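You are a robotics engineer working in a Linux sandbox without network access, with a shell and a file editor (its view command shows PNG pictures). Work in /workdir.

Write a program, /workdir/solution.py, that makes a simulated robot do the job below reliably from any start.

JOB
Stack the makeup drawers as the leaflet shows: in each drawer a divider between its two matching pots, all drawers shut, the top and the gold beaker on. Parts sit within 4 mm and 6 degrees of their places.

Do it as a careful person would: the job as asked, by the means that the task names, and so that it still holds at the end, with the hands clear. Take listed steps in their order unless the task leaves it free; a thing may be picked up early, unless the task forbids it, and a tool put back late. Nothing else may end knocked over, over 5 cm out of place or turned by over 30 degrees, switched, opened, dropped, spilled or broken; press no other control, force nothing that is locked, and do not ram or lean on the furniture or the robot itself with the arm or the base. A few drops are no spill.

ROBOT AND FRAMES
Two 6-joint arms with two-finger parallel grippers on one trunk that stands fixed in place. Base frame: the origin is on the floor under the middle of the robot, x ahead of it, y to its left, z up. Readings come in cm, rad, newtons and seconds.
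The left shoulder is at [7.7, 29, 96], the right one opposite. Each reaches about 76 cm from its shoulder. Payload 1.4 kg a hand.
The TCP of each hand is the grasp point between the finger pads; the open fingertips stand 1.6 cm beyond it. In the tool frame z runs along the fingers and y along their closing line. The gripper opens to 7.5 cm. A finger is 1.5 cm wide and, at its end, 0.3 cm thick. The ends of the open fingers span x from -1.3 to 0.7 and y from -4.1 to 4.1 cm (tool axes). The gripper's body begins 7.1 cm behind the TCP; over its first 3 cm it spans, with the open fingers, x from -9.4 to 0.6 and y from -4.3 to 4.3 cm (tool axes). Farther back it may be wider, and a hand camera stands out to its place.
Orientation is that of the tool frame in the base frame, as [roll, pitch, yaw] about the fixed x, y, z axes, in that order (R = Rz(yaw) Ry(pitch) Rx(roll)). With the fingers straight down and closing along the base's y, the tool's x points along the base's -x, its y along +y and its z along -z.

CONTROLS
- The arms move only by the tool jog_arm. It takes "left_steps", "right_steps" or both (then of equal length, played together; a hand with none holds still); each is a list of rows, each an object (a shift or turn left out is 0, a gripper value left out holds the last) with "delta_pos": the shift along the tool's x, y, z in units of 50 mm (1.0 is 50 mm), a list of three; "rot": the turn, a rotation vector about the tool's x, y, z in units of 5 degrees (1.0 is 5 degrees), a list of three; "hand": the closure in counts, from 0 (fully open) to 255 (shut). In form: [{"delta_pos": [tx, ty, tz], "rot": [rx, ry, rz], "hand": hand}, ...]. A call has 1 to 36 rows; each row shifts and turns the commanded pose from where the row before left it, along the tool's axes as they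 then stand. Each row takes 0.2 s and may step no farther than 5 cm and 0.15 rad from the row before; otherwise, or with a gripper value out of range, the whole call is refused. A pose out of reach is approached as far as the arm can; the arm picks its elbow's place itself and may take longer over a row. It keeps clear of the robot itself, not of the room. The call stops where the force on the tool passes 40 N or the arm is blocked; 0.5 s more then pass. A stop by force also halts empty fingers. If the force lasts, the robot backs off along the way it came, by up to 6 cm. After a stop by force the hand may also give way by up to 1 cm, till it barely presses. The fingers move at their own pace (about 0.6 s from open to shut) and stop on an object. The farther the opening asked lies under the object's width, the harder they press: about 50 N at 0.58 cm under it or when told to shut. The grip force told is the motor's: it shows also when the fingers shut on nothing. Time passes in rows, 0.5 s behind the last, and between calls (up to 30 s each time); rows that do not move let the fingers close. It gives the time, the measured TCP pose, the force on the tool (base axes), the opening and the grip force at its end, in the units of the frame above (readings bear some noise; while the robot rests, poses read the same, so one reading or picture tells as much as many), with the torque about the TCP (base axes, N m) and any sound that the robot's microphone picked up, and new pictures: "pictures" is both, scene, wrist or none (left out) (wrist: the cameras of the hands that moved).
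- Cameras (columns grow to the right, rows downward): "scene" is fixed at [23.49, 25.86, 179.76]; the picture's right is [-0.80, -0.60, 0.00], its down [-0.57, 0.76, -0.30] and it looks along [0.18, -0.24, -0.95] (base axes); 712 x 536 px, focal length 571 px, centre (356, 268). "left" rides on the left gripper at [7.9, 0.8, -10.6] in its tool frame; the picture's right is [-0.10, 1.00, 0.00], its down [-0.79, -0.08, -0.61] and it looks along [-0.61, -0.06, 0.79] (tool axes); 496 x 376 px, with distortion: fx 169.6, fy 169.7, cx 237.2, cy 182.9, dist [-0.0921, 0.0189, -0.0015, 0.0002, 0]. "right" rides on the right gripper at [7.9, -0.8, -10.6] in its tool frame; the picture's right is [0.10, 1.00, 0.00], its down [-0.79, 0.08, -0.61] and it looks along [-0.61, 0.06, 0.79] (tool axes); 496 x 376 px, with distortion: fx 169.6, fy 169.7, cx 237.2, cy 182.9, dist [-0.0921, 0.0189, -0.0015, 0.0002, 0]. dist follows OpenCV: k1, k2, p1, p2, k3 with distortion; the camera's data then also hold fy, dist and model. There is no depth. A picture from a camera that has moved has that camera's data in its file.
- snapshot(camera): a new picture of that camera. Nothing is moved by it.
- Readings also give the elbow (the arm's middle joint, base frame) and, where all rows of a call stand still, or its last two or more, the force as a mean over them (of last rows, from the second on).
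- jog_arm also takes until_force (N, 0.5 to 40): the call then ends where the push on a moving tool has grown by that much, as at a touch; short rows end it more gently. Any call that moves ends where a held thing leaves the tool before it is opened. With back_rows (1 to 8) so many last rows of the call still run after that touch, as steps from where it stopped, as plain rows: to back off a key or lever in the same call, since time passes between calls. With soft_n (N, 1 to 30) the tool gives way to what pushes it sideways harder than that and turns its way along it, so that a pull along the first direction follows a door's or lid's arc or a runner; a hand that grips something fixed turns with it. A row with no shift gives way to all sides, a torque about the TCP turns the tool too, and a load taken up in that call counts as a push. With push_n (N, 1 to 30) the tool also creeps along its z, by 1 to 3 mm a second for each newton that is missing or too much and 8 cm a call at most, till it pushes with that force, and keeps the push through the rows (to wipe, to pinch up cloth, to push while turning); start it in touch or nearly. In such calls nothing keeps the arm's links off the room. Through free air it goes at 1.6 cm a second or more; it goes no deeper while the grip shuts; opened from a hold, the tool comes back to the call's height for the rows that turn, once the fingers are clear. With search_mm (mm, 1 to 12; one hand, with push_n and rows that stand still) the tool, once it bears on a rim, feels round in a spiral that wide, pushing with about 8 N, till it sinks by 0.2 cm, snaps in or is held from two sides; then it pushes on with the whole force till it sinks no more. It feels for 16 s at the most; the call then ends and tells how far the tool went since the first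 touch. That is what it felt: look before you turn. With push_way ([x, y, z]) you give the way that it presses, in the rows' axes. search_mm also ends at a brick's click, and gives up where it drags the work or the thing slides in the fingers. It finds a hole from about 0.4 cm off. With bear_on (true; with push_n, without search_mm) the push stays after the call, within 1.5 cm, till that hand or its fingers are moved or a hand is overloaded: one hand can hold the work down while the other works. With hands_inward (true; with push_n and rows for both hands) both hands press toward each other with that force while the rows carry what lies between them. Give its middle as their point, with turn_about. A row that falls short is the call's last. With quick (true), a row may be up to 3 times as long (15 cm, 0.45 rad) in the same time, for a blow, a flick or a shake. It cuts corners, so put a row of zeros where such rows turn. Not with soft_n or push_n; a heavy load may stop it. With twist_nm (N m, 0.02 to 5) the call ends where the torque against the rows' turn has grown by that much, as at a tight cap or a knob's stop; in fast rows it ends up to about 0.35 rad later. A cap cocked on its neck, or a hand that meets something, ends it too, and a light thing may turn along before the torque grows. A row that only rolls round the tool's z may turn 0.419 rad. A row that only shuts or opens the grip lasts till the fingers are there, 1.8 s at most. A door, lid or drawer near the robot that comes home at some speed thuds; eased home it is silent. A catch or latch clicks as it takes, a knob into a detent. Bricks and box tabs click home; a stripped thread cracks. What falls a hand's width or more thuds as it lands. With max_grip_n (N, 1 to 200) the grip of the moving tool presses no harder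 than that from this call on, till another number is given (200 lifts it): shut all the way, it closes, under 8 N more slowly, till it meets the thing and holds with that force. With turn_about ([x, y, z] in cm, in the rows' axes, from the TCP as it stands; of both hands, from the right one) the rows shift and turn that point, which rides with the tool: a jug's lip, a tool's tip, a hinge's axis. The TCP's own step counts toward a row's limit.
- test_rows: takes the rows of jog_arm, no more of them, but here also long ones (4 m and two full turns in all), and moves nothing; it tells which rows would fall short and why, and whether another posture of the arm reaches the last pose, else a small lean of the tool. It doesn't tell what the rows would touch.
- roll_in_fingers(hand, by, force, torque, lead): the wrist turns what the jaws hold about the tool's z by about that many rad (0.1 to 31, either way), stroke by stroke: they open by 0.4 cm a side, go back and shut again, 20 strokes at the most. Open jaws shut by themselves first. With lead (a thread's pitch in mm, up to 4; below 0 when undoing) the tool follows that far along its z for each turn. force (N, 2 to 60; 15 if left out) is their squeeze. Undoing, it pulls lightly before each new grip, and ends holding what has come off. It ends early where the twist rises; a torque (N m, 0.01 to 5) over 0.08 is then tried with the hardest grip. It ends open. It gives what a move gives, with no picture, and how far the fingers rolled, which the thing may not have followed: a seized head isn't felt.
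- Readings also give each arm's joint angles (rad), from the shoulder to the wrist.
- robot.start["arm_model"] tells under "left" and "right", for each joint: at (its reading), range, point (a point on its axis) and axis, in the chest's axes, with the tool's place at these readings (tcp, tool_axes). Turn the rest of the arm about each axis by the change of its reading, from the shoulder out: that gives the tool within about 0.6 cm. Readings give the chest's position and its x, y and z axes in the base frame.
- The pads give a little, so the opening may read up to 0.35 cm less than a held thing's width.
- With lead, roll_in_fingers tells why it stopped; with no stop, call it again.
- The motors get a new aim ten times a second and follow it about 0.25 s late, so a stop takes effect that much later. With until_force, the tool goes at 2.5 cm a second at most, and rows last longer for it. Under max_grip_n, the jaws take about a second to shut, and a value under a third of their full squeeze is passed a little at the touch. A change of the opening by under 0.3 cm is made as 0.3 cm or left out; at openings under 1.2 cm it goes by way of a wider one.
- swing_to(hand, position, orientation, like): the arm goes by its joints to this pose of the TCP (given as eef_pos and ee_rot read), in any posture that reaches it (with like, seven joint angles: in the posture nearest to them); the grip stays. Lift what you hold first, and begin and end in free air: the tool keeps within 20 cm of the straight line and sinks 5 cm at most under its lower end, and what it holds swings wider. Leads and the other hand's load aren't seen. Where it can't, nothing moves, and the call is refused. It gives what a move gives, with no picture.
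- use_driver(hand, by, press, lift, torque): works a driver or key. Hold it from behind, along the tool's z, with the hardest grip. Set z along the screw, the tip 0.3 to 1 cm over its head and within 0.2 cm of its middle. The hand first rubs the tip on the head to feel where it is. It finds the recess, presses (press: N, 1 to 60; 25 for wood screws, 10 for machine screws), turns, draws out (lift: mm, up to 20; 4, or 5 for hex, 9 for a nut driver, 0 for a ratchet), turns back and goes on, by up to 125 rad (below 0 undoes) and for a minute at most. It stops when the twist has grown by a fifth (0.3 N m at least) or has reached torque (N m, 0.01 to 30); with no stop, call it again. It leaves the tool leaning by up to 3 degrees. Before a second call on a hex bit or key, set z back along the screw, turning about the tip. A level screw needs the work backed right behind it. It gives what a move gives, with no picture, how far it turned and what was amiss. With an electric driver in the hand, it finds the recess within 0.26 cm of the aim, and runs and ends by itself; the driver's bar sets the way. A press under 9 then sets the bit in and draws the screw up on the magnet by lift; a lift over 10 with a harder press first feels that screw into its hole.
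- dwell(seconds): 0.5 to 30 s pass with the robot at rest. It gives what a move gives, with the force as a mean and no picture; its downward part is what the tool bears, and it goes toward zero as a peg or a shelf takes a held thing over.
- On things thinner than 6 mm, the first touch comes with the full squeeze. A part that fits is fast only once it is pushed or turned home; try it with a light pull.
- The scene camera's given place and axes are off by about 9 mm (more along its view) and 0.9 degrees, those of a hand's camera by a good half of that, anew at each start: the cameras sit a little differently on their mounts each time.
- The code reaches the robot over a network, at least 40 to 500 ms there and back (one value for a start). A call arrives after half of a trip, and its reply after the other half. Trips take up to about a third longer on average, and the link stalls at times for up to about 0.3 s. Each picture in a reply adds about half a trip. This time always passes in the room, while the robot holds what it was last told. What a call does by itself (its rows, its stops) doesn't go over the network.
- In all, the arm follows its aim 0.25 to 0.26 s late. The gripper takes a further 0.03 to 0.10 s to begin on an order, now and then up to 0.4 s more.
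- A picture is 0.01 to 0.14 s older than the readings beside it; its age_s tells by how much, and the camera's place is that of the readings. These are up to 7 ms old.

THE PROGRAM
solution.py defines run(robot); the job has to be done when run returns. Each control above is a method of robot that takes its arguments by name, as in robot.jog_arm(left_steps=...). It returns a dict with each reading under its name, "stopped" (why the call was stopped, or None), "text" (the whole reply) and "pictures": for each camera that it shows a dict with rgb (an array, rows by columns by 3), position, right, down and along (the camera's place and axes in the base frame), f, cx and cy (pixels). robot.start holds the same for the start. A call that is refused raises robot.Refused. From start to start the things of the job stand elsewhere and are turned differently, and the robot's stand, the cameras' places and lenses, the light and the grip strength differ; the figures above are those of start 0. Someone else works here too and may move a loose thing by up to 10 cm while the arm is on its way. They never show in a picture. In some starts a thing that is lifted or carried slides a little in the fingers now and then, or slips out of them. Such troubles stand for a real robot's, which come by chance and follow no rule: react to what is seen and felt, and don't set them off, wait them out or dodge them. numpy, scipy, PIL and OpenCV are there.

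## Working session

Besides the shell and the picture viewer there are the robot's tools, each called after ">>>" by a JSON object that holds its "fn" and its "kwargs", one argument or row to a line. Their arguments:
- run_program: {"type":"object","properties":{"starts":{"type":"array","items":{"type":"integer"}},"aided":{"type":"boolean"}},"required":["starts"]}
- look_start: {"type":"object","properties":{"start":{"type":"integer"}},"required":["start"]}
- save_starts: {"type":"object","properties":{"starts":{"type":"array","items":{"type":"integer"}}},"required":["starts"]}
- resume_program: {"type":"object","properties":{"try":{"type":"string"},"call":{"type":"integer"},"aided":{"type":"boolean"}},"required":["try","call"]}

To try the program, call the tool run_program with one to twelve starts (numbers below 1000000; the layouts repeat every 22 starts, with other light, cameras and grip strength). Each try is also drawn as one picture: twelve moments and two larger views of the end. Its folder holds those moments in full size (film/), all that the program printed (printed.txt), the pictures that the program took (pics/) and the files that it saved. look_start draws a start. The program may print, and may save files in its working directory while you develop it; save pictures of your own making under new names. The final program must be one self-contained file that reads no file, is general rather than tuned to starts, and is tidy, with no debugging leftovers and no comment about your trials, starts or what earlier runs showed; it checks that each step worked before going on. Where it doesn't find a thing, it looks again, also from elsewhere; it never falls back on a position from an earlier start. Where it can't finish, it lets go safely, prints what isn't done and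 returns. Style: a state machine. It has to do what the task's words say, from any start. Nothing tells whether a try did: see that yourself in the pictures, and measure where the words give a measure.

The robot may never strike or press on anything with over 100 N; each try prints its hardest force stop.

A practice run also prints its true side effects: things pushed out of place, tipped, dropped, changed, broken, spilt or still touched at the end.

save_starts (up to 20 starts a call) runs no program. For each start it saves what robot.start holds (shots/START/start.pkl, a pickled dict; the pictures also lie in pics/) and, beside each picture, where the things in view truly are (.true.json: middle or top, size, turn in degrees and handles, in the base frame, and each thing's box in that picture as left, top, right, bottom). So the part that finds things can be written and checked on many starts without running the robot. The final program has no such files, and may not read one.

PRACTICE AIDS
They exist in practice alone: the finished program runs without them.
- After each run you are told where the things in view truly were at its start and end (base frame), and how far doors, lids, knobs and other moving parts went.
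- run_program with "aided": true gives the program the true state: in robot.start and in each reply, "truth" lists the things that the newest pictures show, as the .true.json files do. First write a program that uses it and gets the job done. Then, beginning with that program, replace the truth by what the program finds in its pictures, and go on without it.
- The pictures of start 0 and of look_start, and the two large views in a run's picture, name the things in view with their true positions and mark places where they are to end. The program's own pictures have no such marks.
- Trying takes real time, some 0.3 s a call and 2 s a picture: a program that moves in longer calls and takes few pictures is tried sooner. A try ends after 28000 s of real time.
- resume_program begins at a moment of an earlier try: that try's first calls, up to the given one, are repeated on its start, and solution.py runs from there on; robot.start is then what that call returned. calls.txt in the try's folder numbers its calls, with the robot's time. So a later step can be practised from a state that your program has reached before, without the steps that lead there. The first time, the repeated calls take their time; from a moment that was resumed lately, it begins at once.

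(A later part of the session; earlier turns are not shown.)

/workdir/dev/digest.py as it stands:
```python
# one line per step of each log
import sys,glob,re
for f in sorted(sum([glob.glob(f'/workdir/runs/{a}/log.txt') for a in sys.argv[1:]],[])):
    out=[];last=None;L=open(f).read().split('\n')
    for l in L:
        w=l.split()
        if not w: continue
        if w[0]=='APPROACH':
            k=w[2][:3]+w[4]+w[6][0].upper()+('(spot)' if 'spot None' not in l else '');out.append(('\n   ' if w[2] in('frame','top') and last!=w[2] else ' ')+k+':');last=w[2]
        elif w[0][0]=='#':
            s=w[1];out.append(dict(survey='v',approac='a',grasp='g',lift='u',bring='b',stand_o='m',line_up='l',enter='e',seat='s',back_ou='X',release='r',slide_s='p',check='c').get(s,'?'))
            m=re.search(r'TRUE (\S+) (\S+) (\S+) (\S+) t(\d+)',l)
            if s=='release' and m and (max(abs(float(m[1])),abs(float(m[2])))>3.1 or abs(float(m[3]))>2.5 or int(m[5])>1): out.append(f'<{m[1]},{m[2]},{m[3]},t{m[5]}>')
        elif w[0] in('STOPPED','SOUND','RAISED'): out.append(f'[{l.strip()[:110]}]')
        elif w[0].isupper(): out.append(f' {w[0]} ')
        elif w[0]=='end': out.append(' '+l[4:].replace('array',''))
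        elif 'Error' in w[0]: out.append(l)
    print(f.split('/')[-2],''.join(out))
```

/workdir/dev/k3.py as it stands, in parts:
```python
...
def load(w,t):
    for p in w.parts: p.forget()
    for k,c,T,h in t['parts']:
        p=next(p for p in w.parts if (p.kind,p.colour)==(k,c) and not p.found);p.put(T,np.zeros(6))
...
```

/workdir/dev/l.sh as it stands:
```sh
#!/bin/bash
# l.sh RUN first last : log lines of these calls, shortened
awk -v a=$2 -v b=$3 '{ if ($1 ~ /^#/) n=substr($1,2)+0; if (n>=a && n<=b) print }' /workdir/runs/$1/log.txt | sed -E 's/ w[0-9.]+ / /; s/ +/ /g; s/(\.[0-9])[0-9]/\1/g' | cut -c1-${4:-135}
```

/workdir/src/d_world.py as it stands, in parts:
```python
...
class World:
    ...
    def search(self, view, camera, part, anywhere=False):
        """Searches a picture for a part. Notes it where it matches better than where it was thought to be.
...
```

>>> {"fn": "run_program", "kwargs": {
  "starts": [111,115,116,118,119,120,122,123,124,125],
  "aided": true
}}

```text
start 111: the program ran to its end; ended at 184 s after 40 calls; force stops 0; side effects: none; picture: runs/014_start111/film.png
truly, at the start (base frame, cm): drawer tower base middle [59.4, -3.7, 78.1], turned -76.0 degrees; makeup drawer middle [50.0, 33.2, 76.6], turned -89.0 degrees; drawer divider middle [55.5, -19.2, 76.7], turned -89.0 degrees; face balm pot middle [39.5, -18.6, 76.1], turned -89.0 degrees; face balm pot middle [46.7, -25.4, 76.1], turned -89.0 degrees; stacking frame middle [63.7, 16.0, 77.5], turned -89.0 degrees; makeup drawer middle [52.8, 16.2, 76.6], turned -81.0 degrees; drawer divider middle [55.6, -23.2, 76.7], turned -89.0 degrees; eye shadow pot middle [39.8, -32.6, 76.1], turned -89.0 degrees; eye shadow pot middle [46.5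, -18.4, 76.1], turned -89.0 degrees; stacking frame middle [32.8, 11.3, 77.4], turned 121.0 degrees; makeup drawer middle [38.2, 32.9, 76.6], turned -89.0 degrees; drawer divider middle [55.7, -27.2, 76.7], turned -89.0 degrees; lip balm pot middle [39.7, -25.6, 76.1], turned -89.0 degrees; lip balm pot middle [46.8, -32.4, 76.1], turned -89.0 degrees; tower top middle [63.3, 33.5, 76.7], turned -89.0 degrees
truly, at the end (base frame, cm): drawer tower base middle [41.6, -6.0, 78.1], turned -89.0 degrees; makeup drawer middle [40.0, -6.1, 80.8], turned -89.0 degrees; drawer divider middle [55.5, -19.2, 76.7], turned -89.0 degrees; face balm pot middle [39.5, -18.6, 76.1], turned -89.0 degrees; face balm pot middle [46.7, -25.4, 76.1], turned -89.0 degrees; stacking frame middle [63.7, 16.0, 77.5], turned -89.0 degrees; makeup drawer middle [52.8, 16.2, 76.6], turned -81.0 degrees; drawer divider middle [55.6, -23.2, 76.7], turned -89.0 degrees; eye shadow pot middle [39.8, -32.6, 76.1], turned -89.0 degrees; eye shadow pot middle [46.5, -18.4, 76.1], turned -89.0 degrees; stacking frame middle [32.8, 11.3, 77.4], turned 121.0 degrees; makeup drawer middle [38.2, 32.9, 76.6], turned -89.0 degrees; drawer divider middle [55.7, -27.2, 76.7], turned -89.0 degrees; lip balm pot middle [39.7, -25.6, 76.1], turned -89.0 degrees; lip balm pot middle [46.8, -32.4, 76.1], turned -89.0 degrees; tower top middle [63.3, 33.5, 76.7], turned -89.0 degrees
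Not done: yellow drawer at 2 cm

start 115: the program ran to its end; ended at 855 s after 254 calls; force stops 0; side effects: none; picture: runs/014_start115/film.png
truly, at the start (base frame, cm): drawer tower base middle [61.1, -0.5, 78.1], turned 133.0 degrees; makeup drawer middle [50.7, 35.5, 76.6], turned -90.0 degrees; drawer divider middle [55.0, -17.0, 76.7], turned -90.0 degrees; face balm pot middle [39.0, -16.0, 76.1], turned -90.0 degrees; face balm pot middle [46.0, -23.0, 76.1], turned -90.0 degrees; stacking frame middle [64.0, 18.0, 77.5], turned -90.0 degrees; makeup drawer middle [51.5, 18.0, 76.6], turned -90.0 degrees; drawer divider middle [55.0, -21.0, 76.7], turned -90.0 degrees; eye shadow pot middle [39.0, -30.0, 76.1], turned -90.0 degrees; eye shadow pot middle [46.0, -16.0, 76.1], turned -90.0 degrees; stacking frame middle [32.1, 14.6, 77.3], turned -122.0 degrees; makeup drawer middle [38.9, 35.5, 76.6], turned -90.0 degrees; drawer divider middle [55.0, -25.0, 76.7], turned -90.0 degrees; lip balm pot middle [39.0, -23.0, 76.1], turned -90.0 degrees; lip balm pot middle [46.0, -30.0, 76.1], turned -90.0 degrees; tower top middle [64.0, 35.5, 76.7], turned -90.0 degrees
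truly, at the end (base frame, cm): drawer tower base middle [42.5, 0.1, 78.1], turned -105.0 degrees; makeup drawer middle [41.2, 0.3, 78.3], turned -105.0 degrees; stacking frame middle [42.5, 0.0, 83.3], turned -105.0 degrees; makeup drawer middle [41.4, 0.4, 82.9], turned -104.0 degrees; drawer divider middle [42.2, 0.1, 83.0], turned -104.0 degrees; stacking frame middle [42.5, 0.1, 87.9], turned -105.0 degrees; makeup drawer middle [41.5, 0.4, 87.5], turned -105.0 degrees; drawer divider middle [42.0, 0.1, 78.4], turned -105.0 degrees; tower top middle [42.6, 0.1, 91.7], turned -105.0 degrees; brush beaker middle [43.5, 3.4, 93.9], turned -43.0 degrees; divider holder middle [55.0, -21.0, 75.4], turned -90.0 degrees

start 116: the program ran to its end; ended at 946 s after 244 calls; force stops 0; side effects: none; picture: runs/014_start116/film.png
truly, at the start (base frame, cm): drawer tower base middle [61.0, -3.2, 78.1], turned 51.0 degrees; makeup drawer middle [50.5, 34.7, 76.6], turned -89.0 degrees; drawer divider middle [56.2, -17.7, 76.7], turned -89.0 degrees; face balm pot middle [39.7, -15.4, 76.1], turned 85.0 degrees; face balm pot middle [47.3, -23.9, 76.1], turned -89.0 degrees; stacking frame middle [64.2, 17.5, 77.5], turned -89.0 degrees; makeup drawer middle [51.7, 17.2, 76.6], turned -89.0 degrees; drawer divider middle [56.3, -21.7, 76.7], turned -89.0 degrees; eye shadow pot middle [40.5, -31.1, 76.1], turned -89.0 degrees; eye shadow pot middle [47.1, -16.9, 76.1], turned -89.0 degrees; stacking frame middle [33.4, 16.1, 77.4], turned 177.0 degrees; makeup drawer middle [38.7, 34.4, 76.6], turned -89.0 degrees; drawer divider middle [56.4, -25.7, 76.7], turned -89.0 degrees; lip balm pot middle [40.3, -24.1, 76.1], turned -89.0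 degrees; lip balm pot middle [47.5, -30.9, 76.1], turned -89.0 degrees; tower top middle [63.8, 35.0, 76.7], turned -89.0 degrees
truly, at the end (base frame, cm): drawer tower base middle [41.4, -1.1, 78.1], turned -90.0 degrees; makeup drawer middle [40.2, -1.1, 78.3], turned -90.0 degrees; drawer divider middle [41.2, -1.1, 83.0], turned -90.0 degrees; stacking frame middle [41.5, -1.0, 87.9], turned -90.0 degrees; makeup drawer middle [40.4, -1.1, 82.9], turned -90.0 degrees; drawer divider middle [41.3, -1.1, 87.6], turned -90.0 degrees; eye shadow pot middle [41.1, -3.8, 82.8], turned -4.0 degrees; eye shadow pot middle [41.3, 1.9, 82.8], turned -19.0 degrees; stacking frame middle [41.5, -1.1, 83.3], turned -90.0 degrees; makeup drawer middle [40.5, -1.1, 87.5], turned -90.0 degrees; drawer divider middle [41.0, -1.1, 78.4], turned -89.0 degrees; lip balm pot middle [41.3, -3.9, 87.4], turned 16.0 degrees; tower top middle [41.6, -1.1, 91.7], turned -90.0 degrees; brush beaker middle [41.6, 2.2, 93.9], turned -61.0 degrees; divider holder middle [56.3, -21.8, 75.4], turned -88.0 degrees

start 118: the program ran to its end; ended at 908 s after 258 calls; force stops 0; side effects: none; picture: runs/014_start118/film.png
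truly, at the start (base frame, cm): drawer tower base middle [58.4, -4.7, 78.1], turned 113.0 degrees; makeup drawer middle [50.7, 35.5, 76.6], turned -90.0 degrees; drawer divider middle [55.0, -17.0, 76.7], turned -90.0 degrees; face balm pot middle [39.0, -16.0, 76.1], turned -90.0 degrees; face balm pot middle [44.7, -23.8, 76.1], turned 171.0 degrees; stacking frame middle [64.0, 18.0, 77.5], turned -90.0 degrees; makeup drawer middle [51.5, 18.0, 76.6], turned -90.0 degrees; drawer divider middle [55.0, -21.0, 76.7], turned -90.0 degrees; eye shadow pot middle [39.0, -30.0, 76.1], turned -90.0 degrees; eye shadow pot middle [46.0, -16.0, 76.1], turned -90.0 degrees; stacking frame middle [33.3, 14.6, 77.4], turned 167.0 degrees; makeup drawer middle [37.3, 32.3, 76.6], turned -40.0 degrees; drawer divider middle [55.0, -25.0, 76.7], turned -90.0 degrees; lip balm pot middle [39.0, -23.0, 76.1], turned -90.0 degrees; lip balm pot middle [46.0, -30.0, 76.1], turned -90.0 degrees; tower top middle [64.0, 35.5, 76.7], turned -90.0 degrees
truly, at the end (base frame, cm): drawer tower base middle [44.5, -1.9, 78.1], turned -74.0 degrees; makeup drawer middle [43.5, -2.2, 78.3], turned -74.0 degrees; drawer divider middle [44.3, -2.0, 87.6], turned -74.0 degrees; face balm pot middle [45.1, -4.5, 78.2], turned 1.0 degrees; face balm pot middle [43.3, 0.8, 78.2], turned -84.0 degrees; stacking frame middle [44.6, -1.9, 87.9], turned -74.0 degrees; makeup drawer middle [43.6, -2.2, 82.9], turned -74.0 degrees; drawer divider middle [44.4, -2.0, 83.0], turned -74.0 degrees; eye shadow pot middle [45.1, -4.7, 82.8], turned 14.0 degrees; eye shadow pot middle [43.5, 0.9, 82.8], turned -1.0 degrees; stacking frame middle [44.6, -1.9, 83.3], turned -74.0 degrees; makeup drawer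 middle [43.5, -2.2, 87.5], turned -75.0 degrees; drawer divider middle [44.2, -2.0, 78.4], turned -74.0 degrees; lip balm pot middle [43.7, 1.0, 87.4], turned 4.0 degrees; lip balm pot middle [45.2, -4.8, 87.4], turned 13.0 degrees; tower top middle [44.6, -1.9, 91.7], turned -74.0 degrees

start 119: the program ran to its end; ended at 1164 s after 300 calls; force stops 0; side effects: none; picture: runs/014_start119/film.png
truly, at the start (base frame, cm): drawer tower base middle [59.1, -3.7, 78.1], turned -125.0 degrees; makeup drawer middle [51.7, 35.8, 76.6], turned -90.0 degrees; drawer divider middle [55.7, -16.7, 76.7], turned -90.0 degrees; face balm pot middle [39.7, -15.6, 76.1], turned -90.0 degrees; face balm pot middle [46.7, -22.7, 76.1], turned -90.0 degrees; stacking frame middle [64.9, 18.2, 77.5], turned -90.0 degrees; makeup drawer middle [52.4, 18.3, 76.6], turned -90.0 degrees; drawer divider middle [55.7, -20.7, 76.7], turned -90.0 degrees; eye shadow pot middle [39.6, -29.6, 76.1], turned -90.0 degrees; eye shadow pot middle [48.5, -16.9, 76.1], turned 1.0 degrees; stacking frame middle [33.8, 14.0, 77.3], turned -91.0 degrees; makeup drawer middle [39.9, 35.9, 76.6], turned -90.0 degrees; drawer divider middle [55.7, -24.7, 76.7], turned -90.0 degrees; lip balm pot middle [41.3, -21.4, 76.1], turned -169.0 degrees; lip balm pot middle [46.6, -29.7, 76.1], turned -90.0 degrees; tower top middle [65.0, 35.7, 76.7], turned -90.0 degrees
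truly, at the end (base frame, cm): drawer tower base middle [46.9, -0.5, 78.1], turned -104.0 degrees; makeup drawer middle [45.8, -0.2, 78.3], turned -104.0 degrees; stacking frame middle [47.0, -0.5, 87.9], turned -105.0 degrees; makeup drawer middle [45.9, -0.3, 82.9], turned -104.0 degrees; drawer divider middle [46.7, -0.5, 83.0], turned -104.0 degrees; stacking frame middle [46.9, -0.5, 83.3], turned -104.0 degrees; makeup drawer middle [45.9, -0.2, 87.5], turned -104.0 degrees; drawer divider middle [46.6, -0.4, 78.4], turned -104.0 degrees; tower top middle [47.0, -0.5, 91.7], turned -105.0 degrees; brush beaker middle [47.9, 2.6, 93.9], turned -69.0 degrees; divider holder middle [55.7, -20.7, 75.4], turned -90.0 degrees

start 120: the program ran to its end; ended at 537 s after 186 calls; force stops 0; side effects: none; picture: runs/014_start120/film.png
truly, at the start (base frame, cm): drawer tower base middle [50.9, -14.5, 78.1], turned 87.0 degrees; makeup drawer middle [50.3, 24.6, 76.6], turned -89.0 degrees; drawer divider middle [55.4, -27.8, 76.7], turned -89.0 degrees; face balm pot middle [39.6, -25.2, 76.1], turned -143.0 degrees; face balm pot middle [46.4, -33.9, 76.1], turned -89.0 degrees; stacking frame middle [65.0, 7.6, 77.5], turned 112.0 degrees; makeup drawer middle [51.4, 7.1, 76.6], turned -89.0 degrees; drawer divider middle [55.4, -31.8, 76.7], turned -89.0 degrees; eye shadow pot middle [39.5, -41.0, 76.1], turned -89.0 degrees; eye shadow pot middle [46.3, -26.9, 76.1], turned -89.0 degrees; stacking frame middle [34.3, 9.8, 77.5], turned -16.0 degrees; makeup drawer middle [38.4, 22.5, 76.6], turned -180.0 degrees; drawer divider middle [55.5, -35.8, 76.7], turned -89.0 degrees; lip balm pot middle [39.4, -34.0, 76.1], turned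 -89.0 degrees; lip balm pot middle [46.5, -40.9, 76.1], turned -89.0 degrees; tower top middle [63.6, 24.8, 76.7], turned -89.0 degrees
truly, at the end (base frame, cm): drawer tower base middle [44.5, -11.5, 78.1], turned -165.0 degrees; makeup drawer middle [44.2, -10.3, 78.3], turned -164.0 degrees; drawer divider middle [55.4, -27.8, 76.7], turned -89.0 degrees; face balm pot middle [47.1, -10.3, 78.2], turned -129.0 degrees; face balm pot middle [41.5, -11.9, 78.2], turned -61.0 degrees; stacking frame middle [65.0, 7.6, 77.5], turned 112.0 degrees; makeup drawer middle [51.4, 7.1, 76.6], turned -89.0 degrees; drawer divider middle [55.4, -31.8, 76.7], turned -89.0 degrees; eye shadow pot middle [39.6, -41.0, 76.1], turned -89.0 degrees; eye shadow pot middle [46.4, -26.9, 76.1], turned -89.0 degrees; stacking frame middle [44.5, -11.5, 83.3], turned -165.0 degrees; makeup drawer middle [38.4, 22.5, 76.6], turned -180.0 degrees; lip balm pot middle [39.5, -34.0, 76.1], turned -89.0 degrees; lip balm pot middle [46.6, -40.9, 76.1], turned -89.0 degrees; tower top middle [63.7, 24.8, 76.7], turned -89.0 degrees; brush beaker middle [43.2, -48.5, 78.3], turned -89.0 degrees
Not done: blue drawer at 6 cm

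start 122: the program ran to its end; ended at 874 s after 247 calls; force stops 0; side effects: none; picture: runs/014_start122/film.png
truly, at the start (base frame, cm): drawer tower base middle [65.5, -7.5, 78.1], turned -96.0 degrees; makeup drawer middle [53.0, 29.5, 76.6], turned -88.0 degrees; drawer divider middle [59.0, -22.8, 76.7], turned -88.0 degrees; face balm pot middle [41.2, -23.3, 76.1], turned 47.0 degrees; face balm pot middle [50.3, -29.1, 76.1], turned -88.0 degrees; stacking frame middle [68.3, 10.6, 77.5], turned 90.0 degrees; makeup drawer middle [54.4, 12.1, 76.6], turned -88.0 degrees; drawer divider middle [59.2, -26.8, 76.7], turned -88.0 degrees; eye shadow pot middle [43.5, -36.3, 76.1], turned -88.0 degrees; eye shadow pot middle [48.1, -22.3, 76.1], turned 52.0 degrees; stacking frame middle [39.8, 14.0, 77.5], turned 30.0 degrees; makeup drawer middle [41.2, 29.1, 76.6], turned -88.0 degrees; drawer divider middle [59.3, -30.8, 76.7], turned -88.0 degrees; lip balm pot middle [43.3, -29.3, 76.1], turned -88.0 degrees; lip balm pot middle [50.5, -36.1, 76.1], turned -88.0 degrees; tower top middle [66.3, 30.0, 76.7], turned -88.0 degrees
truly, at the end (base frame, cm): drawer tower base middle [44.7, -6.2, 78.1], turned -90.0 degrees; makeup drawer middle [43.6, -6.2, 78.3], turned -90.0 degrees; drawer divider middle [44.4, -6.2, 78.4], turned -89.0 degrees; face balm pot middle [44.4, -8.9, 78.2], turned 121.0 degrees; stacking frame middle [44.8, -6.2, 87.9], turned -90.0 degrees; makeup drawer middle [43.7, -6.2, 82.9], turned -89.0 degrees; drawer divider middle [44.4, -6.2, 87.6], turned -89.0 degrees; eye shadow pot middle [44.8, -9.0, 82.8], turned 34.0 degrees; eye shadow pot middle [44.6, -3.1, 82.8], turned 137.0 degrees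; stacking frame middle [44.8, -6.2, 83.3], turned -90.0 degrees; makeup drawer middle [43.6, -6.2, 87.5], turned -89.0 degrees; drawer divider middle [44.4, -6.2, 83.0], turned -89.0 degrees; lip balm pot middle [44.5, -3.2, 87.4], turned 5.0 degrees; lip balm pot middle [44.6, -9.1, 87.4], turned 32.0 degrees; tower top middle [44.8, -6.2, 91.7], turned -89.0 degrees; brush beaker middle [44.9, -2.8, 93.9], turned 84.0 degrees

start 123: the program ran to its end; ended at 850 s after 237 calls; force stops 0; side effects: none; picture: runs/014_start123/film.png
truly, at the start (base frame, cm): drawer tower base middle [62.6, -1.0, 78.1], turned 162.0 degrees; makeup drawer middle [50.7, 35.5, 76.6], turned -90.0 degrees; drawer divider middle [55.0, -17.0, 76.7], turned -90.0 degrees; face balm pot middle [37.8, -17.2, 76.1], turned 104.0 degrees; face balm pot middle [46.0, -23.0, 76.1], turned -90.0 degrees; stacking frame middle [64.0, 18.0, 77.5], turned -90.0 degrees; makeup drawer middle [51.5, 18.0, 76.6], turned -90.0 degrees; drawer divider middle [55.0, -21.0, 76.7], turned -90.0 degrees; eye shadow pot middle [39.0, -30.0, 76.1], turned -90.0 degrees; eye shadow pot middle [46.0, -16.0, 76.1], turned -90.0 degrees; stacking frame middle [33.1, 11.0, 77.4], turned 5.0 degrees; makeup drawer middle [38.9, 35.5, 76.6], turned -90.0 degrees; drawer divider middle [55.0, -25.0, 76.7], turned -90.0 degrees; lip balm pot middle [39.0, -23.0, 76.1], turned -90.0 degrees; lip balm pot middle [46.0, -30.0, 76.1], turned -90.0 degrees; tower top middle [64.0, 35.5, 76.7], turned -90.0 degrees
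truly, at the end (base frame, cm): drawer tower base middle [42.9, -3.7, 78.1], turned -75.0 degrees; makeup drawer middle [41.7, -4.0, 78.3], turned -74.0 degrees; drawer divider middle [42.7, -3.7, 83.0], turned -75.0 degrees; face balm pot middle [43.6, -6.4, 78.2], turned 164.0 degrees; face balm pot middle [41.8, -0.9, 78.2], turned -2.0 degrees; stacking frame middle [43.0, -3.6, 87.9], turned -75.0 degrees; makeup drawer middle [41.9, -3.9, 82.9], turned -75.0 degrees; drawer divider middle [42.7, -3.7, 87.6], turned -75.0 degrees; eye shadow pot middle [42.0, -0.8, 82.8], turned 16.0 degrees; eye shadow pot middle [43.5, -6.5, 82.8], turned -90.0 degrees; stacking frame middle [42.9, -3.6, 83.3], turned -75.0 degrees; makeup drawer middle [41.9, -3.9, 87.5], turned -75.0 degrees; drawer divider middle [42.4, -3.7, 78.4], turned -74.0 degrees; lip balm pot middle [42.0, -0.9, 87.4], turned -2.0 degrees; lip balm pot middle [43.7, -6.5, 87.4], turned 31.0 degrees; tower top middle [43.0, -3.6, 91.7], turned -75.0 degrees

start 124: the program ran to its end; ended at 852 s after 232 calls; force stops 0; side effects: none; picture: runs/014_start124/film.png
truly, at the start (base frame, cm): drawer tower base middle [58.8, -1.7, 78.1], turned -102.0 degrees; makeup drawer middle [50.9, 33.1, 76.6], turned -89.0 degrees; drawer divider middle [55.9, -19.3, 76.7], turned -89.0 degrees; face balm pot middle [39.9, -18.5, 76.1], turned -89.0 degrees; face balm pot middle [46.9, -25.4, 76.1], turned -89.0 degrees; stacking frame middle [64.4, 15.8, 77.5], turned -89.0 degrees; makeup drawer middle [51.9, 15.7, 76.6], turned -89.0 degrees; drawer divider middle [55.9, -23.3, 76.7], turned -89.0 degrees; eye shadow pot middle [40.0, -32.5, 76.1], turned -89.0 degrees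; eye shadow pot middle [46.9, -18.4, 76.1], turned -89.0 degrees; stacking frame middle [34.8, 12.6, 77.5], turned -88.0 degrees; makeup drawer middle [39.1, 33.0, 76.6], turned -89.0 degrees; drawer divider middle [56.0, -27.3, 76.7], turned -89.0 degrees; lip balm pot middle [38.3, -26.5, 76.1], turned 150.0 degrees; lip balm pot middle [46.9, -33.5, 76.1], turned 24.0 degrees; tower top middle [64.2, 33.3, 76.7], turned -89.0 degrees
truly, at the end (base frame, cm): drawer tower base middle [46.6, -3.5, 78.1], turned -104.0 degrees; makeup drawer middle [45.6, -3.2, 78.3], turned -104.0 degrees; drawer divider middle [46.4, -3.3, 83.0], turned -104.0 degrees; stacking frame middle [46.7, -3.5, 87.9], turned -104.0 degrees; makeup drawer middle [45.6, -3.1, 82.9], turned -104.0 degrees; drawer divider middle [46.3, -3.3, 87.6], turned -104.0 degrees; stacking frame middle [46.6, -3.5, 83.3], turned -104.0 degrees; makeup drawer middle [45.5, -3.2, 87.5], turned -104.0 degrees; lip balm pot middle [47.0, -0.3, 87.4], turned -135.0 degrees; lip balm pot middle [45.4, -6.1, 87.4], turned 132.0 degrees; tower top middle [46.7, -3.5, 91.7], turned -104.0 degrees; brush beaker middle [47.5, -0.5, 94.1], turned -43.0 degrees; divider holder middle [55.9, -23.2, 75.4], turned -89.0 degrees

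start 125: the program ran to its end; ended at 968 s after 270 calls; force stops 0; side effects: none; picture: runs/014_start125/film.png
truly, at the start (base frame, cm): drawer tower base middle [66.8, -3.8, 78.1], turned 2.0 degrees; makeup drawer middle [55.1, 29.9, 76.6], turned -90.0 degrees; drawer divider middle [59.1, -22.6, 76.7], turned -90.0 degrees; face balm pot middle [43.1, -21.5, 76.1], turned -90.0 degrees; face balm pot middle [50.1, -28.5, 76.1], turned -90.0 degrees; stacking frame middle [68.3, 12.4, 77.5], turned -90.0 degrees; makeup drawer middle [54.1, 14.0, 76.6], turned -92.0 degrees; drawer divider middle [59.1, -26.6, 76.7], turned -90.0 degrees; eye shadow pot middle [43.0, -35.5, 76.1], turned -90.0 degrees; eye shadow pot middle [50.1, -21.5, 76.1], turned -90.0 degrees; stacking frame middle [39.8, 9.8, 77.5], turned 71.0 degrees; makeup drawer middle [43.3, 30.0, 76.6], turned -90.0 degrees; drawer divider middle [59.1, -30.6, 76.7], turned -90.0 degrees; lip balm pot middle [41.5, -29.4, 76.1], turned 138.0 degrees; lip balm pot middle [50.0, -35.5, 76.1], turned -90.0 degrees; tower top middle [68.4, 29.9, 76.7], turned -90.0 degrees
truly, at the end (base frame, cm): drawer tower base middle [47.7, -7.6, 78.1], turned 2.0 degrees; makeup drawer middle [47.7, -8.6, 78.3], turned 2.0 degrees; drawer divider middle [47.6, -7.8, 87.6], turned 2.0 degrees; stacking frame middle [47.6, -7.5, 87.9], turned 2.0 degrees; makeup drawer middle [47.6, -8.6, 82.9], turned 2.0 degrees; stacking frame middle [47.7, -7.6, 83.3], turned 2.0 degrees; makeup drawer middle [47.6, -8.6, 87.5], turned 2.0 degrees; tower top middle [47.7, -7.5, 91.7], turned 2.0 degrees; brush beaker middle [44.4, -7.6, 93.9], turned -149.0 degrees
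```

```bash
cd /workdir && python dev/digest.py '014*' | cut -c1-700
```

```text
014_start111 vvvvvvvvvv bas0R(spot):a bas0R:aaguubmmr dra2L:aagubl SET_ASIDE  LET_GO [STOPPED stopped in row 3 (left hand): the force on the tool changed by as much as was asked; the commanded pos][RAISED stopped in row 3 (left hand): the force]? FINISH  cpu 35 site (([42., -6.]), -90)
014_start115 vvvvvvvvvv bas0L(spot):aaaaaguubmmr bas0R:aaguubmmr dra2L:aaggubllllespr div2R:aagubllesr pot2R:aagubllesr pot2R:aagubllesr
   fra6L:aaggubller dra6L:aagublllespr div7R:aagubllesr pot7R:aagublesr pot7R:aagublllesr
   fra10R:aagubller dra11L:aagubllespr div11R:a div11R:aagublllesr pot11R:aagublesr pot11R:aagublesssr
   top15L:aaagublller bea16R:aagggubller FINISH  cpu 94 site (([42.,  0.]), -105)
014_start116 vvvvvvvvvv bas0R(spot):aaguubmmr bas0L:aaguubmmr dra2L:aagublespr div2R:aagubllesr pot2R:aagublesr pot2R:aagubllesssr
   fra6R:aagubler dra6L:aagubllespr div7R:aaagublesr pot7R:aagublesr pot7R:aagublesr
   fra10L:aaagublleXler dra11L:aagublllespr div11R:aagubllesr pot11R:aagubllesr pot11R:aagublesssr
   top15L:aaagublleXler bea16R:aagubler FINISH  cpu 94 site (([42., -2.]), -90)
014_start118 vvvvvvvvvv bas0L(spot):aaaaaguubmmr bas0R:aaguubmmr dra2L:aagub FIND_TOWER ??lllesssppr div2R:aagublesr pot2L:a FIND_AGAIN ??? pot2R:aagubllllesr pot2R:aagublesssr
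   fra6L:aagubler dra6L:aaagubllespr div7R:aagublesr pot7R:aagublesr pot7R:aagublesr
   fra10L:aaagubler dra11L:aagublllespr div11R:aagublesr pot11R:aagubllesr pot11R:aagublesssr
   top15L:aagubller bea16R:aagubler FINISH  cpu 99 site (([45., -2.]), -75)
014_start119 vvvvvvvvvv bas0L:a FIND_AGAIN ?????????? bas0L:aa FIND_AGAIN ?????????? bas0L:aa FIND_AGAIN ?????????? bas0R:aagguubmmr dra2L:aagubllesppr div2R:aagubllesr pot2R:aagublllessr pot2R:aagubllesr
   fra6L:aagubller dra6L:aagubllllespr div7R:aagublesr pot7R:aagublesr pot7R:aagubllesssr
   fra10L:aagubler dra11L:aagublllespr div11R:aagublesr pot11R:aagubllesssr pot11R:aagublessr
   top15L:aagublllleXlleXlleXler bea16R:aagubller FINISH  cpu 135 site (([46.5,  0. ]), -105)
014_start120 vvvvvvvvvv bas0R:aaguubmmr dra2L:aagubllespr div2R:aagubllleXllesr pot2R:aagublesr pot2R:aagublesr
   fra6R:aagublller dra6R:aaaaa[RAISED something is in the way] RECOVER ? dra6R:aaaaa[RAISED something is in the way] RECOVER ? dra6R:aaaaa[RAISED something is in the way] RECOVER ? dra6R:aaaaa[RAISED something is in the way] RECOVER ? dra6R:aaaaa[RAISED something is in the way] RECOVER ? dra6R:aaaaa[RAISED something is in the way] RECOVER ? dra6R:aaaaa[RAISED something is in the way] RECOVER ? dra6R:aaaaa[RAISED something is in the way] RECOVER ? dra6R:aaaaa[RAISED something is in the way] RECOVER ? dra6R:aaaaa[RAISED something is in the way] RECOVER ? dra6R:aaaaa[RAISED something is in the way] RECOVER ? dra6R:aaaaa[RAISED something is in the way] RECOVER ? dra6R:aaaaa[RAISED something is 
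014_start122 vvvvvvvvvv bas0R:aaguubmmr dra2L:aagublllespr div2R:aagublesr pot2R:aagublesr pot2R:aagubllesr
   fra6R:aagubller dra6L:aagublespr div7R:aagubllesr pot7R:aagubllesr pot7R:aagublessr
   fra10L(spot):aaguubmmr fra10L:aaagublleXlleXllerc dra11L:aagubllespr div11R:a div11R:aaagublllesr pot11R:aagublessr pot11R:aagubllesr
   top15L:aagubler bea16R:aagubler FINISH  cpu 97 site (([45., -6.]), -90)
014_start123 vvvvvvvvvv bas0R:aaguubmmr dra2L:aagubllespr div2R:aaagubllesr pot2R:aagubllesr pot2R:aagublesssr<-0.5,3.6,0.7,t0>
   fra6R:aagubler dra6L:aagubllespr div7R:aagubllesr pot7R:aagublessr pot7R:aagublesr
   fra10L:aagubller dra11L:aaaaagublllespr div11R:aagubllesr pot11R:aagublesr pot11R:aagubllesssr
   top15L:aaagubller bea16R:aagublleXler FINISH  cpu 86 site (([42., -4.]), -75)
014_start124 vvvvvvvvvv bas0R:aaguubmmr dra2L:aagubllespr div2R:aagublesr pot2R:aagublessr pot2R:aagubllesssr
   fra6L:aagubllleXler dra6L:aagublespr div7R:aagubllesr pot7R:aagubllesr pot7R:aagublesr
   fra10L:aagubler dra11L:aagubllespr div11R:aagublesr pot11R:aagublllesssr<-3.2,0.5,0.7,t0> pot11R:aagublessr
   top15L:aagubler bea16R:aagublesssr FINISH  cpu 91 site (([46.5, -4. ]), -105)
014_start125 vvvvvvvvvv bas0R:aaguubmmrc dra2L:aagublespr div2R:aagublesr pot2R:aagublesssr pot2R:aagublesr
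   fra6R:aagubler dra6L(spot):aagubmmr dra6R:aagubllesppr div7R:aagubllesr pot7R:aagubllesr pot7R:aagublesssr
   fra10L(spot):aaguubmmr fra10R:aagubler dra11L(spot):aagubmmr dra11R:aagubllespr div11R:aagublesr pot11R:aagublesr pot11R:aagublesssr
   top15L(spot):aaguubmmr top15R:aagubller bea16R:aagubler FINISH  cpu 103 site (([48., -8.]), 0)
```

```bash
cd /workdir && dev/l.sh 014_start111 28 40 170; echo; grep -n -m3 -B7 "RAISED" runs/014_start120/log.txt | head -9 | cut -c1-170; echo; dev/l.sh 014_start119 16 34 150
```

```text
 #28 release r Fz-2 off-0.4 P@g 0.7 0.9 0.5/-0.0 -0.2 0.2 | ba*61
APPROACH yellow drawer at 2 cm left at [51.6 33. 74.7] yaw -89 grip [ 1.8 -3.7 2.8] tilt 19 cost 0.4 spot None
 #30 approac l Fz0 off0.1 T@g -5.0 1.6 52.9/-0.1 0.4 1.1 | dr*65
 #31 approac l Fz1 off0.3 T@g -1.0 0.1 34.7/-0.0 0.3 0.1 | dr*61
 #32 grasp l Fz1 off0.2 T@g 0.1 -1.4 0.4/-0.0 0.3 -0.0 | dr*56
 #34 lift l Fz-2 off-0.8 P@g -389.3 95.7 14.3/-0.3 -0.3 0.3 hand 0.3 -0.0 -1.8/-0.1 -0.3 0.3 TRUE -389.5 98.0 13.5 -0 t0 | dr*57
 #35 bring l Fz-1 off-0.2 P@g 4.0 -3.1 57.9/-0.7 -16.4 0.2 hand 4.5 0.4 3.8/0.4 -17.1 -0.2 TRUE -1.2 -2.8 56.5 -0 t17 | dr*59 ba56
 #36 line_up l Fz-3 off-0.4 P@g 4.5 -3.4 77.9/-0.8 -16.6 0.7 TRUE -1.2 -2.8 76.5 -0 t17 | dr*59 ba58
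SET_ASIDE 
LET_GO 
 STOPPED stopped in row 3 (left hand): the force on the tool changed by as much as was asked; the commanded pose now lies on the row's line, as far along as the tool got
 RAISED stopped in row 3 (left hand): the force 
 #39 let_go l Fz-1 off0.3 | ba8 po30
FINISH 
end cpu 35 site (array([42., -6.]), -90)

79- #93 release r w2.24 Fz-4 off-0.2 P@g 0.2 -0.5 0.8/-0.3 -0.4 -0.1 TRUE -0.3 -1.0 0.0 -0 t0 | fr*52 ba51
80-APPROACH blue drawer at 6 cm right at [51.66  6.53 74.81] yaw -89 grip [-1.81 -3.75  2.6 ] tilt 37 cost 4.4 spot None
81- #95 approac r w1.86 Fz0 off0.7 T@g -1.1 2.3 55.8/0.1 0.7 0.1 | dr*58
82- #96 approac r w1.86 Fz4 off1.3 T@g 0.8 2.4 39.8/0.9 -0.4 -0.4 | dr*54
83- #97 approac r w1.86 Fz3 off1.6 T@g 0.7 2.1 40.2/0.7 -0.3 -0.3 | dr*54
84- #98 approac r w1.86 Fz5 off1.9 T@g 0.7 2.1 40.2/0.7 -0.3 -0.3 | dr*52
85- #99 approac r w1.86 Fz7 off2.2 T@g 0.5 2.3 40.9/1.1 0.0 -0.3 | dr*54
86:   RAISED something is in the way
--

 #16 survey r Fz-0 off0.1 | be38 po58 po56 po60
APPROACH wood base at 0 cm left at [63.7 19.9 74.7] yaw -91 grip [-6.5 -1.0 4.4] tilt 28 cost 2.0 spot None
 #18 approac l Fz0 off0.3 T@g -2.7 -4.9 56.5/-0.7 -0.1 0.5 | ba*22 fr11
FIND_AGAIN 
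 #21 find_ag l Fz0 off-0.2 | 
 #22 find_ag l Fz-1 off0.0 | 
 #24 find_ag r Fz-0 off0.1 | be35
 #25 find_ag r Fz-1 off0.1 | di28
 #27 find_ag l Fz-2 off-0.0 | ba*12
 #28 find_ag l Fz1 off-0.1 | 
 #29 find_ag l Fz-0 off-0.1 | 
 #31 find_ag r Fz-1 off0.2 | 
 #32 find_ag r Fz-0 off0.1 | 
 #33 find_ag r Fz0 off0.1 | 
APPROACH wood base at 0 cm left at [63.9 19.9 74.6] yaw -90 grip [-6.5 -1.0 4.4] tilt 28 cost 1.9 spot None
```

```bash
cd /workdir && ls runs/014_start120/film; python - <<'EOF'
import pickle,numpy as np
np.set_printoptions(precision=2,suppress=True,linewidth=200)
TR,C=pickle.load(open('/workdir/runs/014_start120/trace.pkl','rb'))
for n,name,k,r in C:
    if n in(95,96,97,98,99,100): print(n,r['t'],*[np.array(r['right_'+x]) for x in('eef_pos','contact_force','ft_torque','joint angles','elbow')])
t=[t for t in TR if t['n']==99][0];print(t['eye'][:3,3]);print([(k,T[:3,3]) for k,c,T,h in t['parts'] if k in('base','frame','drawer')])
EOF
python dev/show.py 014_start120 95 99 z1
```

```text
00_0s.png
01_29s.png
02_60s.png
03_85s.png
04_113s.png
05_153s.png
06_179s.png
07_231s.png
08_292s.png
09_365s.png
10_451s.png
11_537s.png
95 347.4 [48.71  9.99 84.1 ] [-0.4 -0.6  0.5] [-0.02  0.04  0.01] [ 0.65  1.04  0.    0.9   0.72  1.   -0.9 ] [ 25.79 -14.98 109.3 ]
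96 349.1 [48.75  9.79 82.46] [2.3 0.2 3.5] [-0.51  0.01 -0.01] [ 0.65  1.05  0.    0.94  0.67  1.03 -0.9 ] [ 25.8  -14.87 109.09]
97 350.8 [48.86  9.61 82.47] [-3.  -1.9  3.2] [-0.48 -0.08 -0.11] [ 0.65  1.05  0.    0.94  0.67  1.03 -0.9 ] [ 25.8  -14.87 109.09]
98 352.1 [48.87  9.62 82.46] [2.4 1.6 4.9] [-0.8   0.02 -0.11] [ 0.65  1.05  0.    0.94  0.67  1.02 -0.9 ] [ 25.89 -14.91 109.11]
99 353.4 [48.88  9.62 82.52] [1.8 2.5 6.6] [-1.04 -0.03 -0.15] [ 0.65  1.04  0.    0.96  0.65  1.02 -0.9 ] [ 25.8  -15.02 109.31]
100 355.8 [49.19  9.63 82.08] [-0.6  0.1 16.3] [-2.4   0.18 -0.3 ] [ 0.65  1.04  0.    0.97  0.62  1.05 -0.89] [ 25.71 -14.91 109.32]
[48.8  -4.95 85.73]
[('base', array([ 43.67, -12.06,  74.87])), ('frame', array([64.43,  6.96, 74.83])), ('frame', array([ 43.67, -12.04,  80.67])), ('drawer', array([ 43.64, -11.69,  76.56])), ('drawer', array([51.63,  6.52, 74.83])), ('drawer', array([37.93, 21.1 , 74.76]))]
```

View /workdir/tmp/s.png

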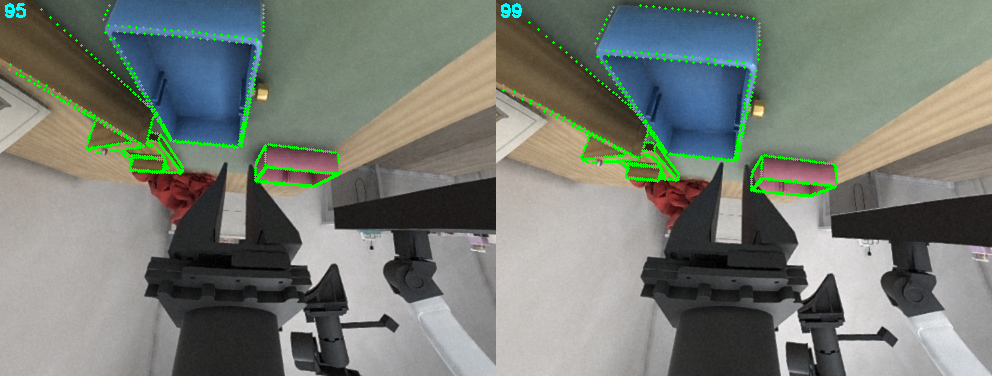

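```bash
cd /workdir && dev/l.sh 014_start119 1 16 150; python - <<'EOF'
import pickle,numpy as np
np.set_printoptions(precision=1,suppress=True,linewidth=200)
TR,C=pickle.load(open('/workdir/runs/014_start119/trace.pkl','rb'))
for t in TR:
    if t['n']<36 or 54<t['n']<72: print(t['n'],end=' ');print(*[f"{k[0]}{T[:2,3]}" for k,c,T,h in t['parts'] if k in('base','frame')],end='; ')
EOF
echo; grep -A8 "yellow pot" runs/014_start118/log.txt | head -7 | cut -c1-150; grep -B9 "TRUE -0.5 3.6" runs/014_start123/log.txt | head -10| cut -c1-140;  grep -B7 "TRUE -3.2 0.5 0.7" runs/014_start124/log.txt | head -8| cut -c1-140; tail -10 runs/014_start124/log.txt | cut -c1-140
```

```text
 #4 survey l Fz1 off-0.1 | dr57 fr33
 #5 survey l Fz-1 off-0.0 | fr62 dr57 dr54
 #7 survey r Fz0 off-0.0 | po63 po63 po59 po55 po49
 #8 survey r Fz-1 off0.0 | po69 po68 po58 po63 ra42 po64 di43
 #10 survey l Fz0 off0.2 | dr56 dr60 dr46 ba16 to45
 #11 survey l Fz-1 off-0.1 | fr48
 #12 survey l Fz0 off0.0 | dr54 dr55
 #14 survey r Fz-0 off0.2 | be46 po61 po64 po59 ra40 po64 po62 di44 di39 di39
 #15 survey r Fz0 off0.2 | po57 po63 po54 po54
 #16 survey r Fz-0 off0.1 | be38 po58 po56 po60
APPROACH wood base at 0 cm left at [63.7 19.9 74.7] yaw -91 grip [-6.5 -1.0 4.4] tilt 28 cost 2.0 spot None
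4 b[64.1 19.6] f[34.2 15.7]; 5 b[63.6 19.9] f[33.7 14.5]; 7 b[63.6 20. ] f[59.4 -3.5] f[33.7 14.5]; 8 b[63.7 20. ] f[59.5 -3.5] f[33.7 14.4]; 10 b[63.6 20. ] f[59.3 -2.4] f[33.7 14.4]; 11 b[63.7 20. ] f[59.4 -2.4] f[33.8 14.4]; 12 b[63.7 20. ] f[59.4 -2.4] f[33.8 14.4]; 14 b[63.8 20. ] f[59.5 -2.4] f[33.8 14.4]; 15 b[63.7 20. ] f[59.4 -2.4] f[33.8 14.4]; 16 b[63.7 19.9] f[59.4 -2.5] f[33.8 14.3]; 18 b[63.9 20. ] f[59.4 -2.5] f[33.8 14.4]; 21 b[63.8 19.8] f[59.4 -2.4] f[33.8 14.4]; 22 b[63.8 19.8] f[59.7 -4.7] f[33.7 14.3]; 24 b[63.7 19.8] f[59.6 -3.7] f[33.7 14.3]; 25 b[63.9 20. ] f[59.8 -3.7] f[33.9 14.5]; 27 b[63.9 20. ] f[59.4 -2.4] f[33.9 14.5]; 28 b[64. 20.] f[59.4 -2.4] f[33.9 14.5]; 29 b[64. 20.] f[59.4 -2.4] f[33.9 14.5]; 31 b[64. 20.] f[59.4 -2.4] f[33.9 14.5]; 32 b[63.9 20. ] f[59.4 -2.4] f[33.9 14.5]; 33 b[63.9 20. ] f[59.4 -2.4] f[33.9 14.5]; 35 b[64.  20.2] f[59.4 -2.4] f[33.9 14.5]; 57 b[58.6 -3. ] f[64.5 18.9] f[33.9 14.5]; 58 b[58.6 -3. ] f[64.5 18.9] f[33.9 14.5]; 60 b[58.6 -3. ] f[64.5 18.9] f[33.9 14.5]; 61 b[58.6 -3. ] f[64.5 18.9] f[33.9 14.5]; 63 b[58.6 -3.2] f[64.5 18.9] f[33.9 14.5]; 64 b[58.9 -3.1] f[64.6 18.9] f[33.9 14.5]; 65 b[58.9 -3.1] f[64.6 18.9] f[33.9 14.5]; 67 b[58.9 -3.1] f[64.6 18.9] f[33.9 14.5]; 68 b[58.6 -3.2] f[64.5 18.9] f[33.9 14.5]; 69 b[58.6 -3.2] f[64.6 18.9] f[33.9 14.5]; 70 b[58.6 -3.2] f[64.6 18.8] f[33.9 14.5]; 71 b[58.6 -3.2] f[64.6 18.8] f[33.9 14.5]; 
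APPROACH yellow pot at 2 cm left at [53.69 29.43 74.8 ] yaw -0 grip [-0.58  0.    2.71] tilt 10 cost 0.3 spot None
 #77 approac l w5.35 Fz1 off-0.1 T@g -2.2 2.7 53.7/-0.0 0.3 -0.1 | po*0
FIND_AGAIN 
 #80 find_ag l w7.45 Fz-2 off-0.1 | 
 #81 find_ag l w7.45 Fz-2 off-0.1 | dr41
 #83 find_ag r w7.49 Fz1 off-0.2 | po*52
APPROACH yellow pot at 2 cm right at [ 45.53 -24.01  74.8 ] yaw -179 grip [0.68 0.   2.61] tilt 19 cost 0.4 spot None
 #67 release r w4.91 Fz-2 off-0.5 P@g -1.1 -0.9 0.2/-0.0 -0.5 0.1 TRUE -0.7 1.5 0.7 72 t0 | dr57 po*60
APPROACH yellow pot at 2 cm right at [ 37.61 -17.63  74.78] yaw -135 grip [0.58 0.   2.71] tilt 10 cost 0.4 spot None
 #68 approac r w5.42 Fz1 off-0.2 T@g -0.7 -1.3 55.8/0.0 -0.2 0.1 | po*65
 #69 approac r w5.42 Fz2 off0.1 T@g -0.7 -1.0 33.1/-0.2 0.1 0.2 | po*67 di18
 #70 grasp r w5.42 Fz2 off0.2 T@g 0.6 -0.2 -0.2/-0.2 -0.2 -0.3 | po*65 di24
 #72 lift r w3.71 Fz-2 off-0.5 P@g 89.8 -83.5 12.9/0.1 -0.3 -60.2 hand -1.7 0.0 -1.9/0.0 -0.6 -0.0 TRUE 89.0 -83.4 13.7 178 t0 | po*59 ba34 
 #73 bring r w3.71 Fz0 off0.2 P@g 0.9 1.3 61.7/0.1 -0.3 -0.3 hand -1.7 0.0 -1.8/-0.2 -0.2 0.0 TRUE 1.4 3.1 62.7 -123 t1 | po*56 dr53
 #74 line_up r w3.71 Fz-0 off0.2 P@g -0.2 -0.7 38.3/-0.4 0.2 0.1 TRUE -0.1 1.5 39.7 -122 t0 | po*61 dr57
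 #75 enter r w3.71 Fz1 off0.0 P@g 0.1 1.4 18.5/0.1 -0.1 -0.1 TRUE 0.5 3.4 19.7 -122 t1 | dr40 po*56
 #76 seat r w3.71 Fz1 off0.4 P@g -1.1 2.0 -0.5/0.2 -0.2 0.2 TRUE -0.5 3.6 1.7 -122 t1 | dr40 po*69
 #186 line_up r w3.71 Fz0 off-0.2 P@g -1.1 -0.6 36.1/-0.2 -0.4 0.2 TRUE -2.0 -0.2 36.7 -31 t0 | dr57 po*58
 #187 line_up r w3.71 Fz1 off-0.2 P@g -1.4 -0.8 37.7/-0.0 -0.0 0.2 TRUE -2.7 -1.4 38.7 -31 t1 | dr52 po*61
 #188 line_up r w3.71 Fz-0 off-0.2 P@g 0.4 -1.5 37.6/-0.0 -0.2 0.2 TRUE -0.5 -1.9 37.7 -31 t1 | dr56 po*61
 #189 enter r w3.71 Fz2 off0.5 P@g -1.0 -0.4 21.0/0.1 0.0 0.1 TRUE -2.0 -0.2 21.7 -31 t1 | dr44 po*49
 #190 seat r w3.71 Fz2 off0.8 P@g -2.1 0.8 0.8/0.4 0.4 0.1 TRUE -3.2 0.5 1.7 -31 t1 | dr46 po*37
 #191 seat r w3.71 Fz-0 off0.5 P@g -1.8 0.7 0.8/0.3 0.3 0.1 TRUE -3.2 0.5 1.7 -31 t1 | dr45 po*38
 #192 seat r w3.71 Fz2 off0.3 P@g -1.5 0.3 0.5/0.2 0.6 0.1 TRUE -3.2 0.5 1.7 -31 t1 | dr47 po*42
 #194 release r w4.90 Fz-1 off-0.1 P@g -1.7 0.3 0.5/0.1 -0.4 0.1 TRUE -3.2 0.5 0.7 -31 t0 | dr57 po*59
 #223 lift r w4.22 Fz-2 off-0.0 P@g 395.2 56.1 -122.4/-0.6 -0.0 -46.1 hand -0.4 0.3 -0.6/-0.2 0.2 0.1 | be*44
 #224 bring r w4.22 Fz-3 off-0.3 P@g -3.9 -4.6 30.9/-0.1 -0.4 0.2 hand -0.3 0.2 -1.3/-0.2 0.4 0.1 | to44 be*48
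 #225 line_up r w4.22 Fz-5 off-0.3 P@g -0.3 0.0 11.6/-0.1 -0.0 0.1 | to48 be*45
 #226 enter r w4.22 Fz-1 off1.2 P@g -0.8 0.6 3.4/0.3 0.5 0.1 | to50 fr35 be*46 ba32
 #227 seat r w4.22 Fz2 off0.5 P@g -0.5 0.5 3.9/0.4 0.6 0.0 | to49 be*45
 #228 seat r w4.22 Fz3 off1.0 P@g -0.4 0.3 3.7/0.5 0.7 -0.1 | to50 be*44
 #229 seat r w4.22 Fz3 off1.5 P@g -0.4 0.7 3.5/0.9 1.0 0.1 | to50 be*45
 #231 release r w5.44 Fz-1 off0.5 P@g 0.7 -0.1 1.6/1.0 4.2 0.1 | to45 be*41
FINISH 
end cpu 91 site (array([46.5, -4. ]), -105)
```

```bash
cd /workdir && cat > dev/stat.py <<'EOF'
# estimate and truth around each release / miss
import sys,glob,re,numpy as np
np.set_printoptions(precision=1,suppress=True,linewidth=200)
R={}
for f in sorted(sum([glob.glob(f'/workdir/runs/{a}/log.txt') for a in sys.argv[1:]],[])):
    prev=None
    for l in open(f):
        w=l.split()
        if not w: continue
        if w[0]=='APPROACH': kind=w[2];grip=np.array(re.search(r'grip \[(.*?)\]',l)[1].split(),float);spot='spot None' not in l
        m=re.search(r'P@g (\S+) (\S+) (\S+)/(\S+) (\S+) (\S+)',l)
        if not m or spot: continue
        e=np.array(m.groups(),float);t=re.search(r'TRUE (\S+) (\S+) (\S+)',l);t=np.array(t.groups(),float) if t else np.full(3,np.nan)
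        if w[1] in('release','back_ou') and prev is not None: R.setdefault((kind,w[1]),[]).append((prev[0],e,t,grip,prev[1],f.split('/')[-2][-3:]+w[0]))
        prev=e,t
if __name__=='__main__':
  for (k,s),a in sorted(R.items()):
    if k=='base': continue
    p,e,t,g=[np.array([x[i] for x in a]) for i in range(4)]
    if s=='release':
        print(k,len(a),'z before',np.percentile(p[:,2],[0,50,90,100]),'z after',np.percentile(e[:,2],[0,50,90,100]),'tilt after',np.percentile(np.hypot(e[:,3],e[:,4]),[50,90,100]),'true xy',np.nanpercentile(np.hypot(*t[:,:2].T),[50,90,100]) if k!='beaker' else '', 'est-true',np.nanmean(e[:,:3]-t,0) if k!='beaker' else '',np.nanstd(e[:,:3]-t,0) if k!='beaker' else '')
    else:
        for x in a: print('   miss',k,x[5],x[0],x[4])
EOF
python dev/stat.py '014*'
```

```text
   miss beaker 123#232 [-1.2  3.4  7.3  1.5  0.5  0. ] [nan nan nan]
beaker 8 z before [-1.1 -0.2  1.2  3.5] z after [-0.8 -0.4  0.4  1.6] tilt after [0.4 1.8 4.3] true xy  est-true  
   miss divider 120#53 [-2.2  0.5 28.1  0.2  0.7  0.2] [-2.2 -1.1 29.7]
divider 25 z before [-1.3  0.5  1.   1.6] z after [-1.2  0.1  1.8  2.2] tilt after [0.4 0.7 1. ] true xy [0.2 0.9 1.1] est-true [ 0.1  0.3 -0.3] [0.4 0.7 0.8]
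drawer 25 z before [0.4 1.4 2.  2.3] z after [-0.1  1.8  3.1  3.7] tilt after [0.4 0.9 1.6] true xy [0.9 1.3 1.6] est-true [-0.3 -0.1  1.2] [1.  0.6 1.2]
   miss frame 116#160 [ 1.8  2.3  8.3  1.1 -0.6 -0.2] [1. 2. 8.]
   miss frame 122#161 [ 1.8  1.8  7.8  0.7 -0.3  0.4] [ 2.  1. 10.]
   miss frame 122#165 [ 1.6  1.3  7.5  0.2 -0.1  0.3] [ 2.  1. 10.]
   miss frame 124#91 [ 0.  -0.4  6.   0.3  0.  -0. ] [1.  0.2 5. ]
frame 17 z before [-0.2  0.3  0.7  0.9] z after [-0.2  0.5  0.8  0.9] tilt after [0.3 0.8 1. ] true xy [1.  1.  1.4] est-true [-0.  -0.3  0.4] [0.5 0.9 0.3]
pot 50 z before [-0.8  0.6  1.3  2. ] z after [-0.6  0.5  1.   1.3] tilt after [0.4 0.8 1.3] true xy [1.6 2.5 3.6] est-true [ 0.4 -0.1 -0.4] [0.6 1.1 0.5]
   miss top 116#228 [ 2.5  1.5  8.1  1.2 -0.3 -0.1] [3. 1. 8.]
   miss top 119#275 [ 1.4  3.7  8.4  1.8 -0.2 -0.2] [1.2 3.4 8. ]
   miss top 119#279 [-0.1  2.6  8.1  1.1 -0.1 -0.2] [0.5 2.2 8. ]
   miss top 119#283 [-0.2  2.9  8.4  1.3 -0.2  0.1] [-0.7  2.9  8. ]
top 8 z before [0.3 0.6 0.7 0.8] z after [0.  0.2 0.7 0.8] tilt after [0.2 0.3 0.3] true xy [0.  1.2 1.4] est-true [ 0.1 -0.2  0.3] [0.4 0.4 0.3]
```

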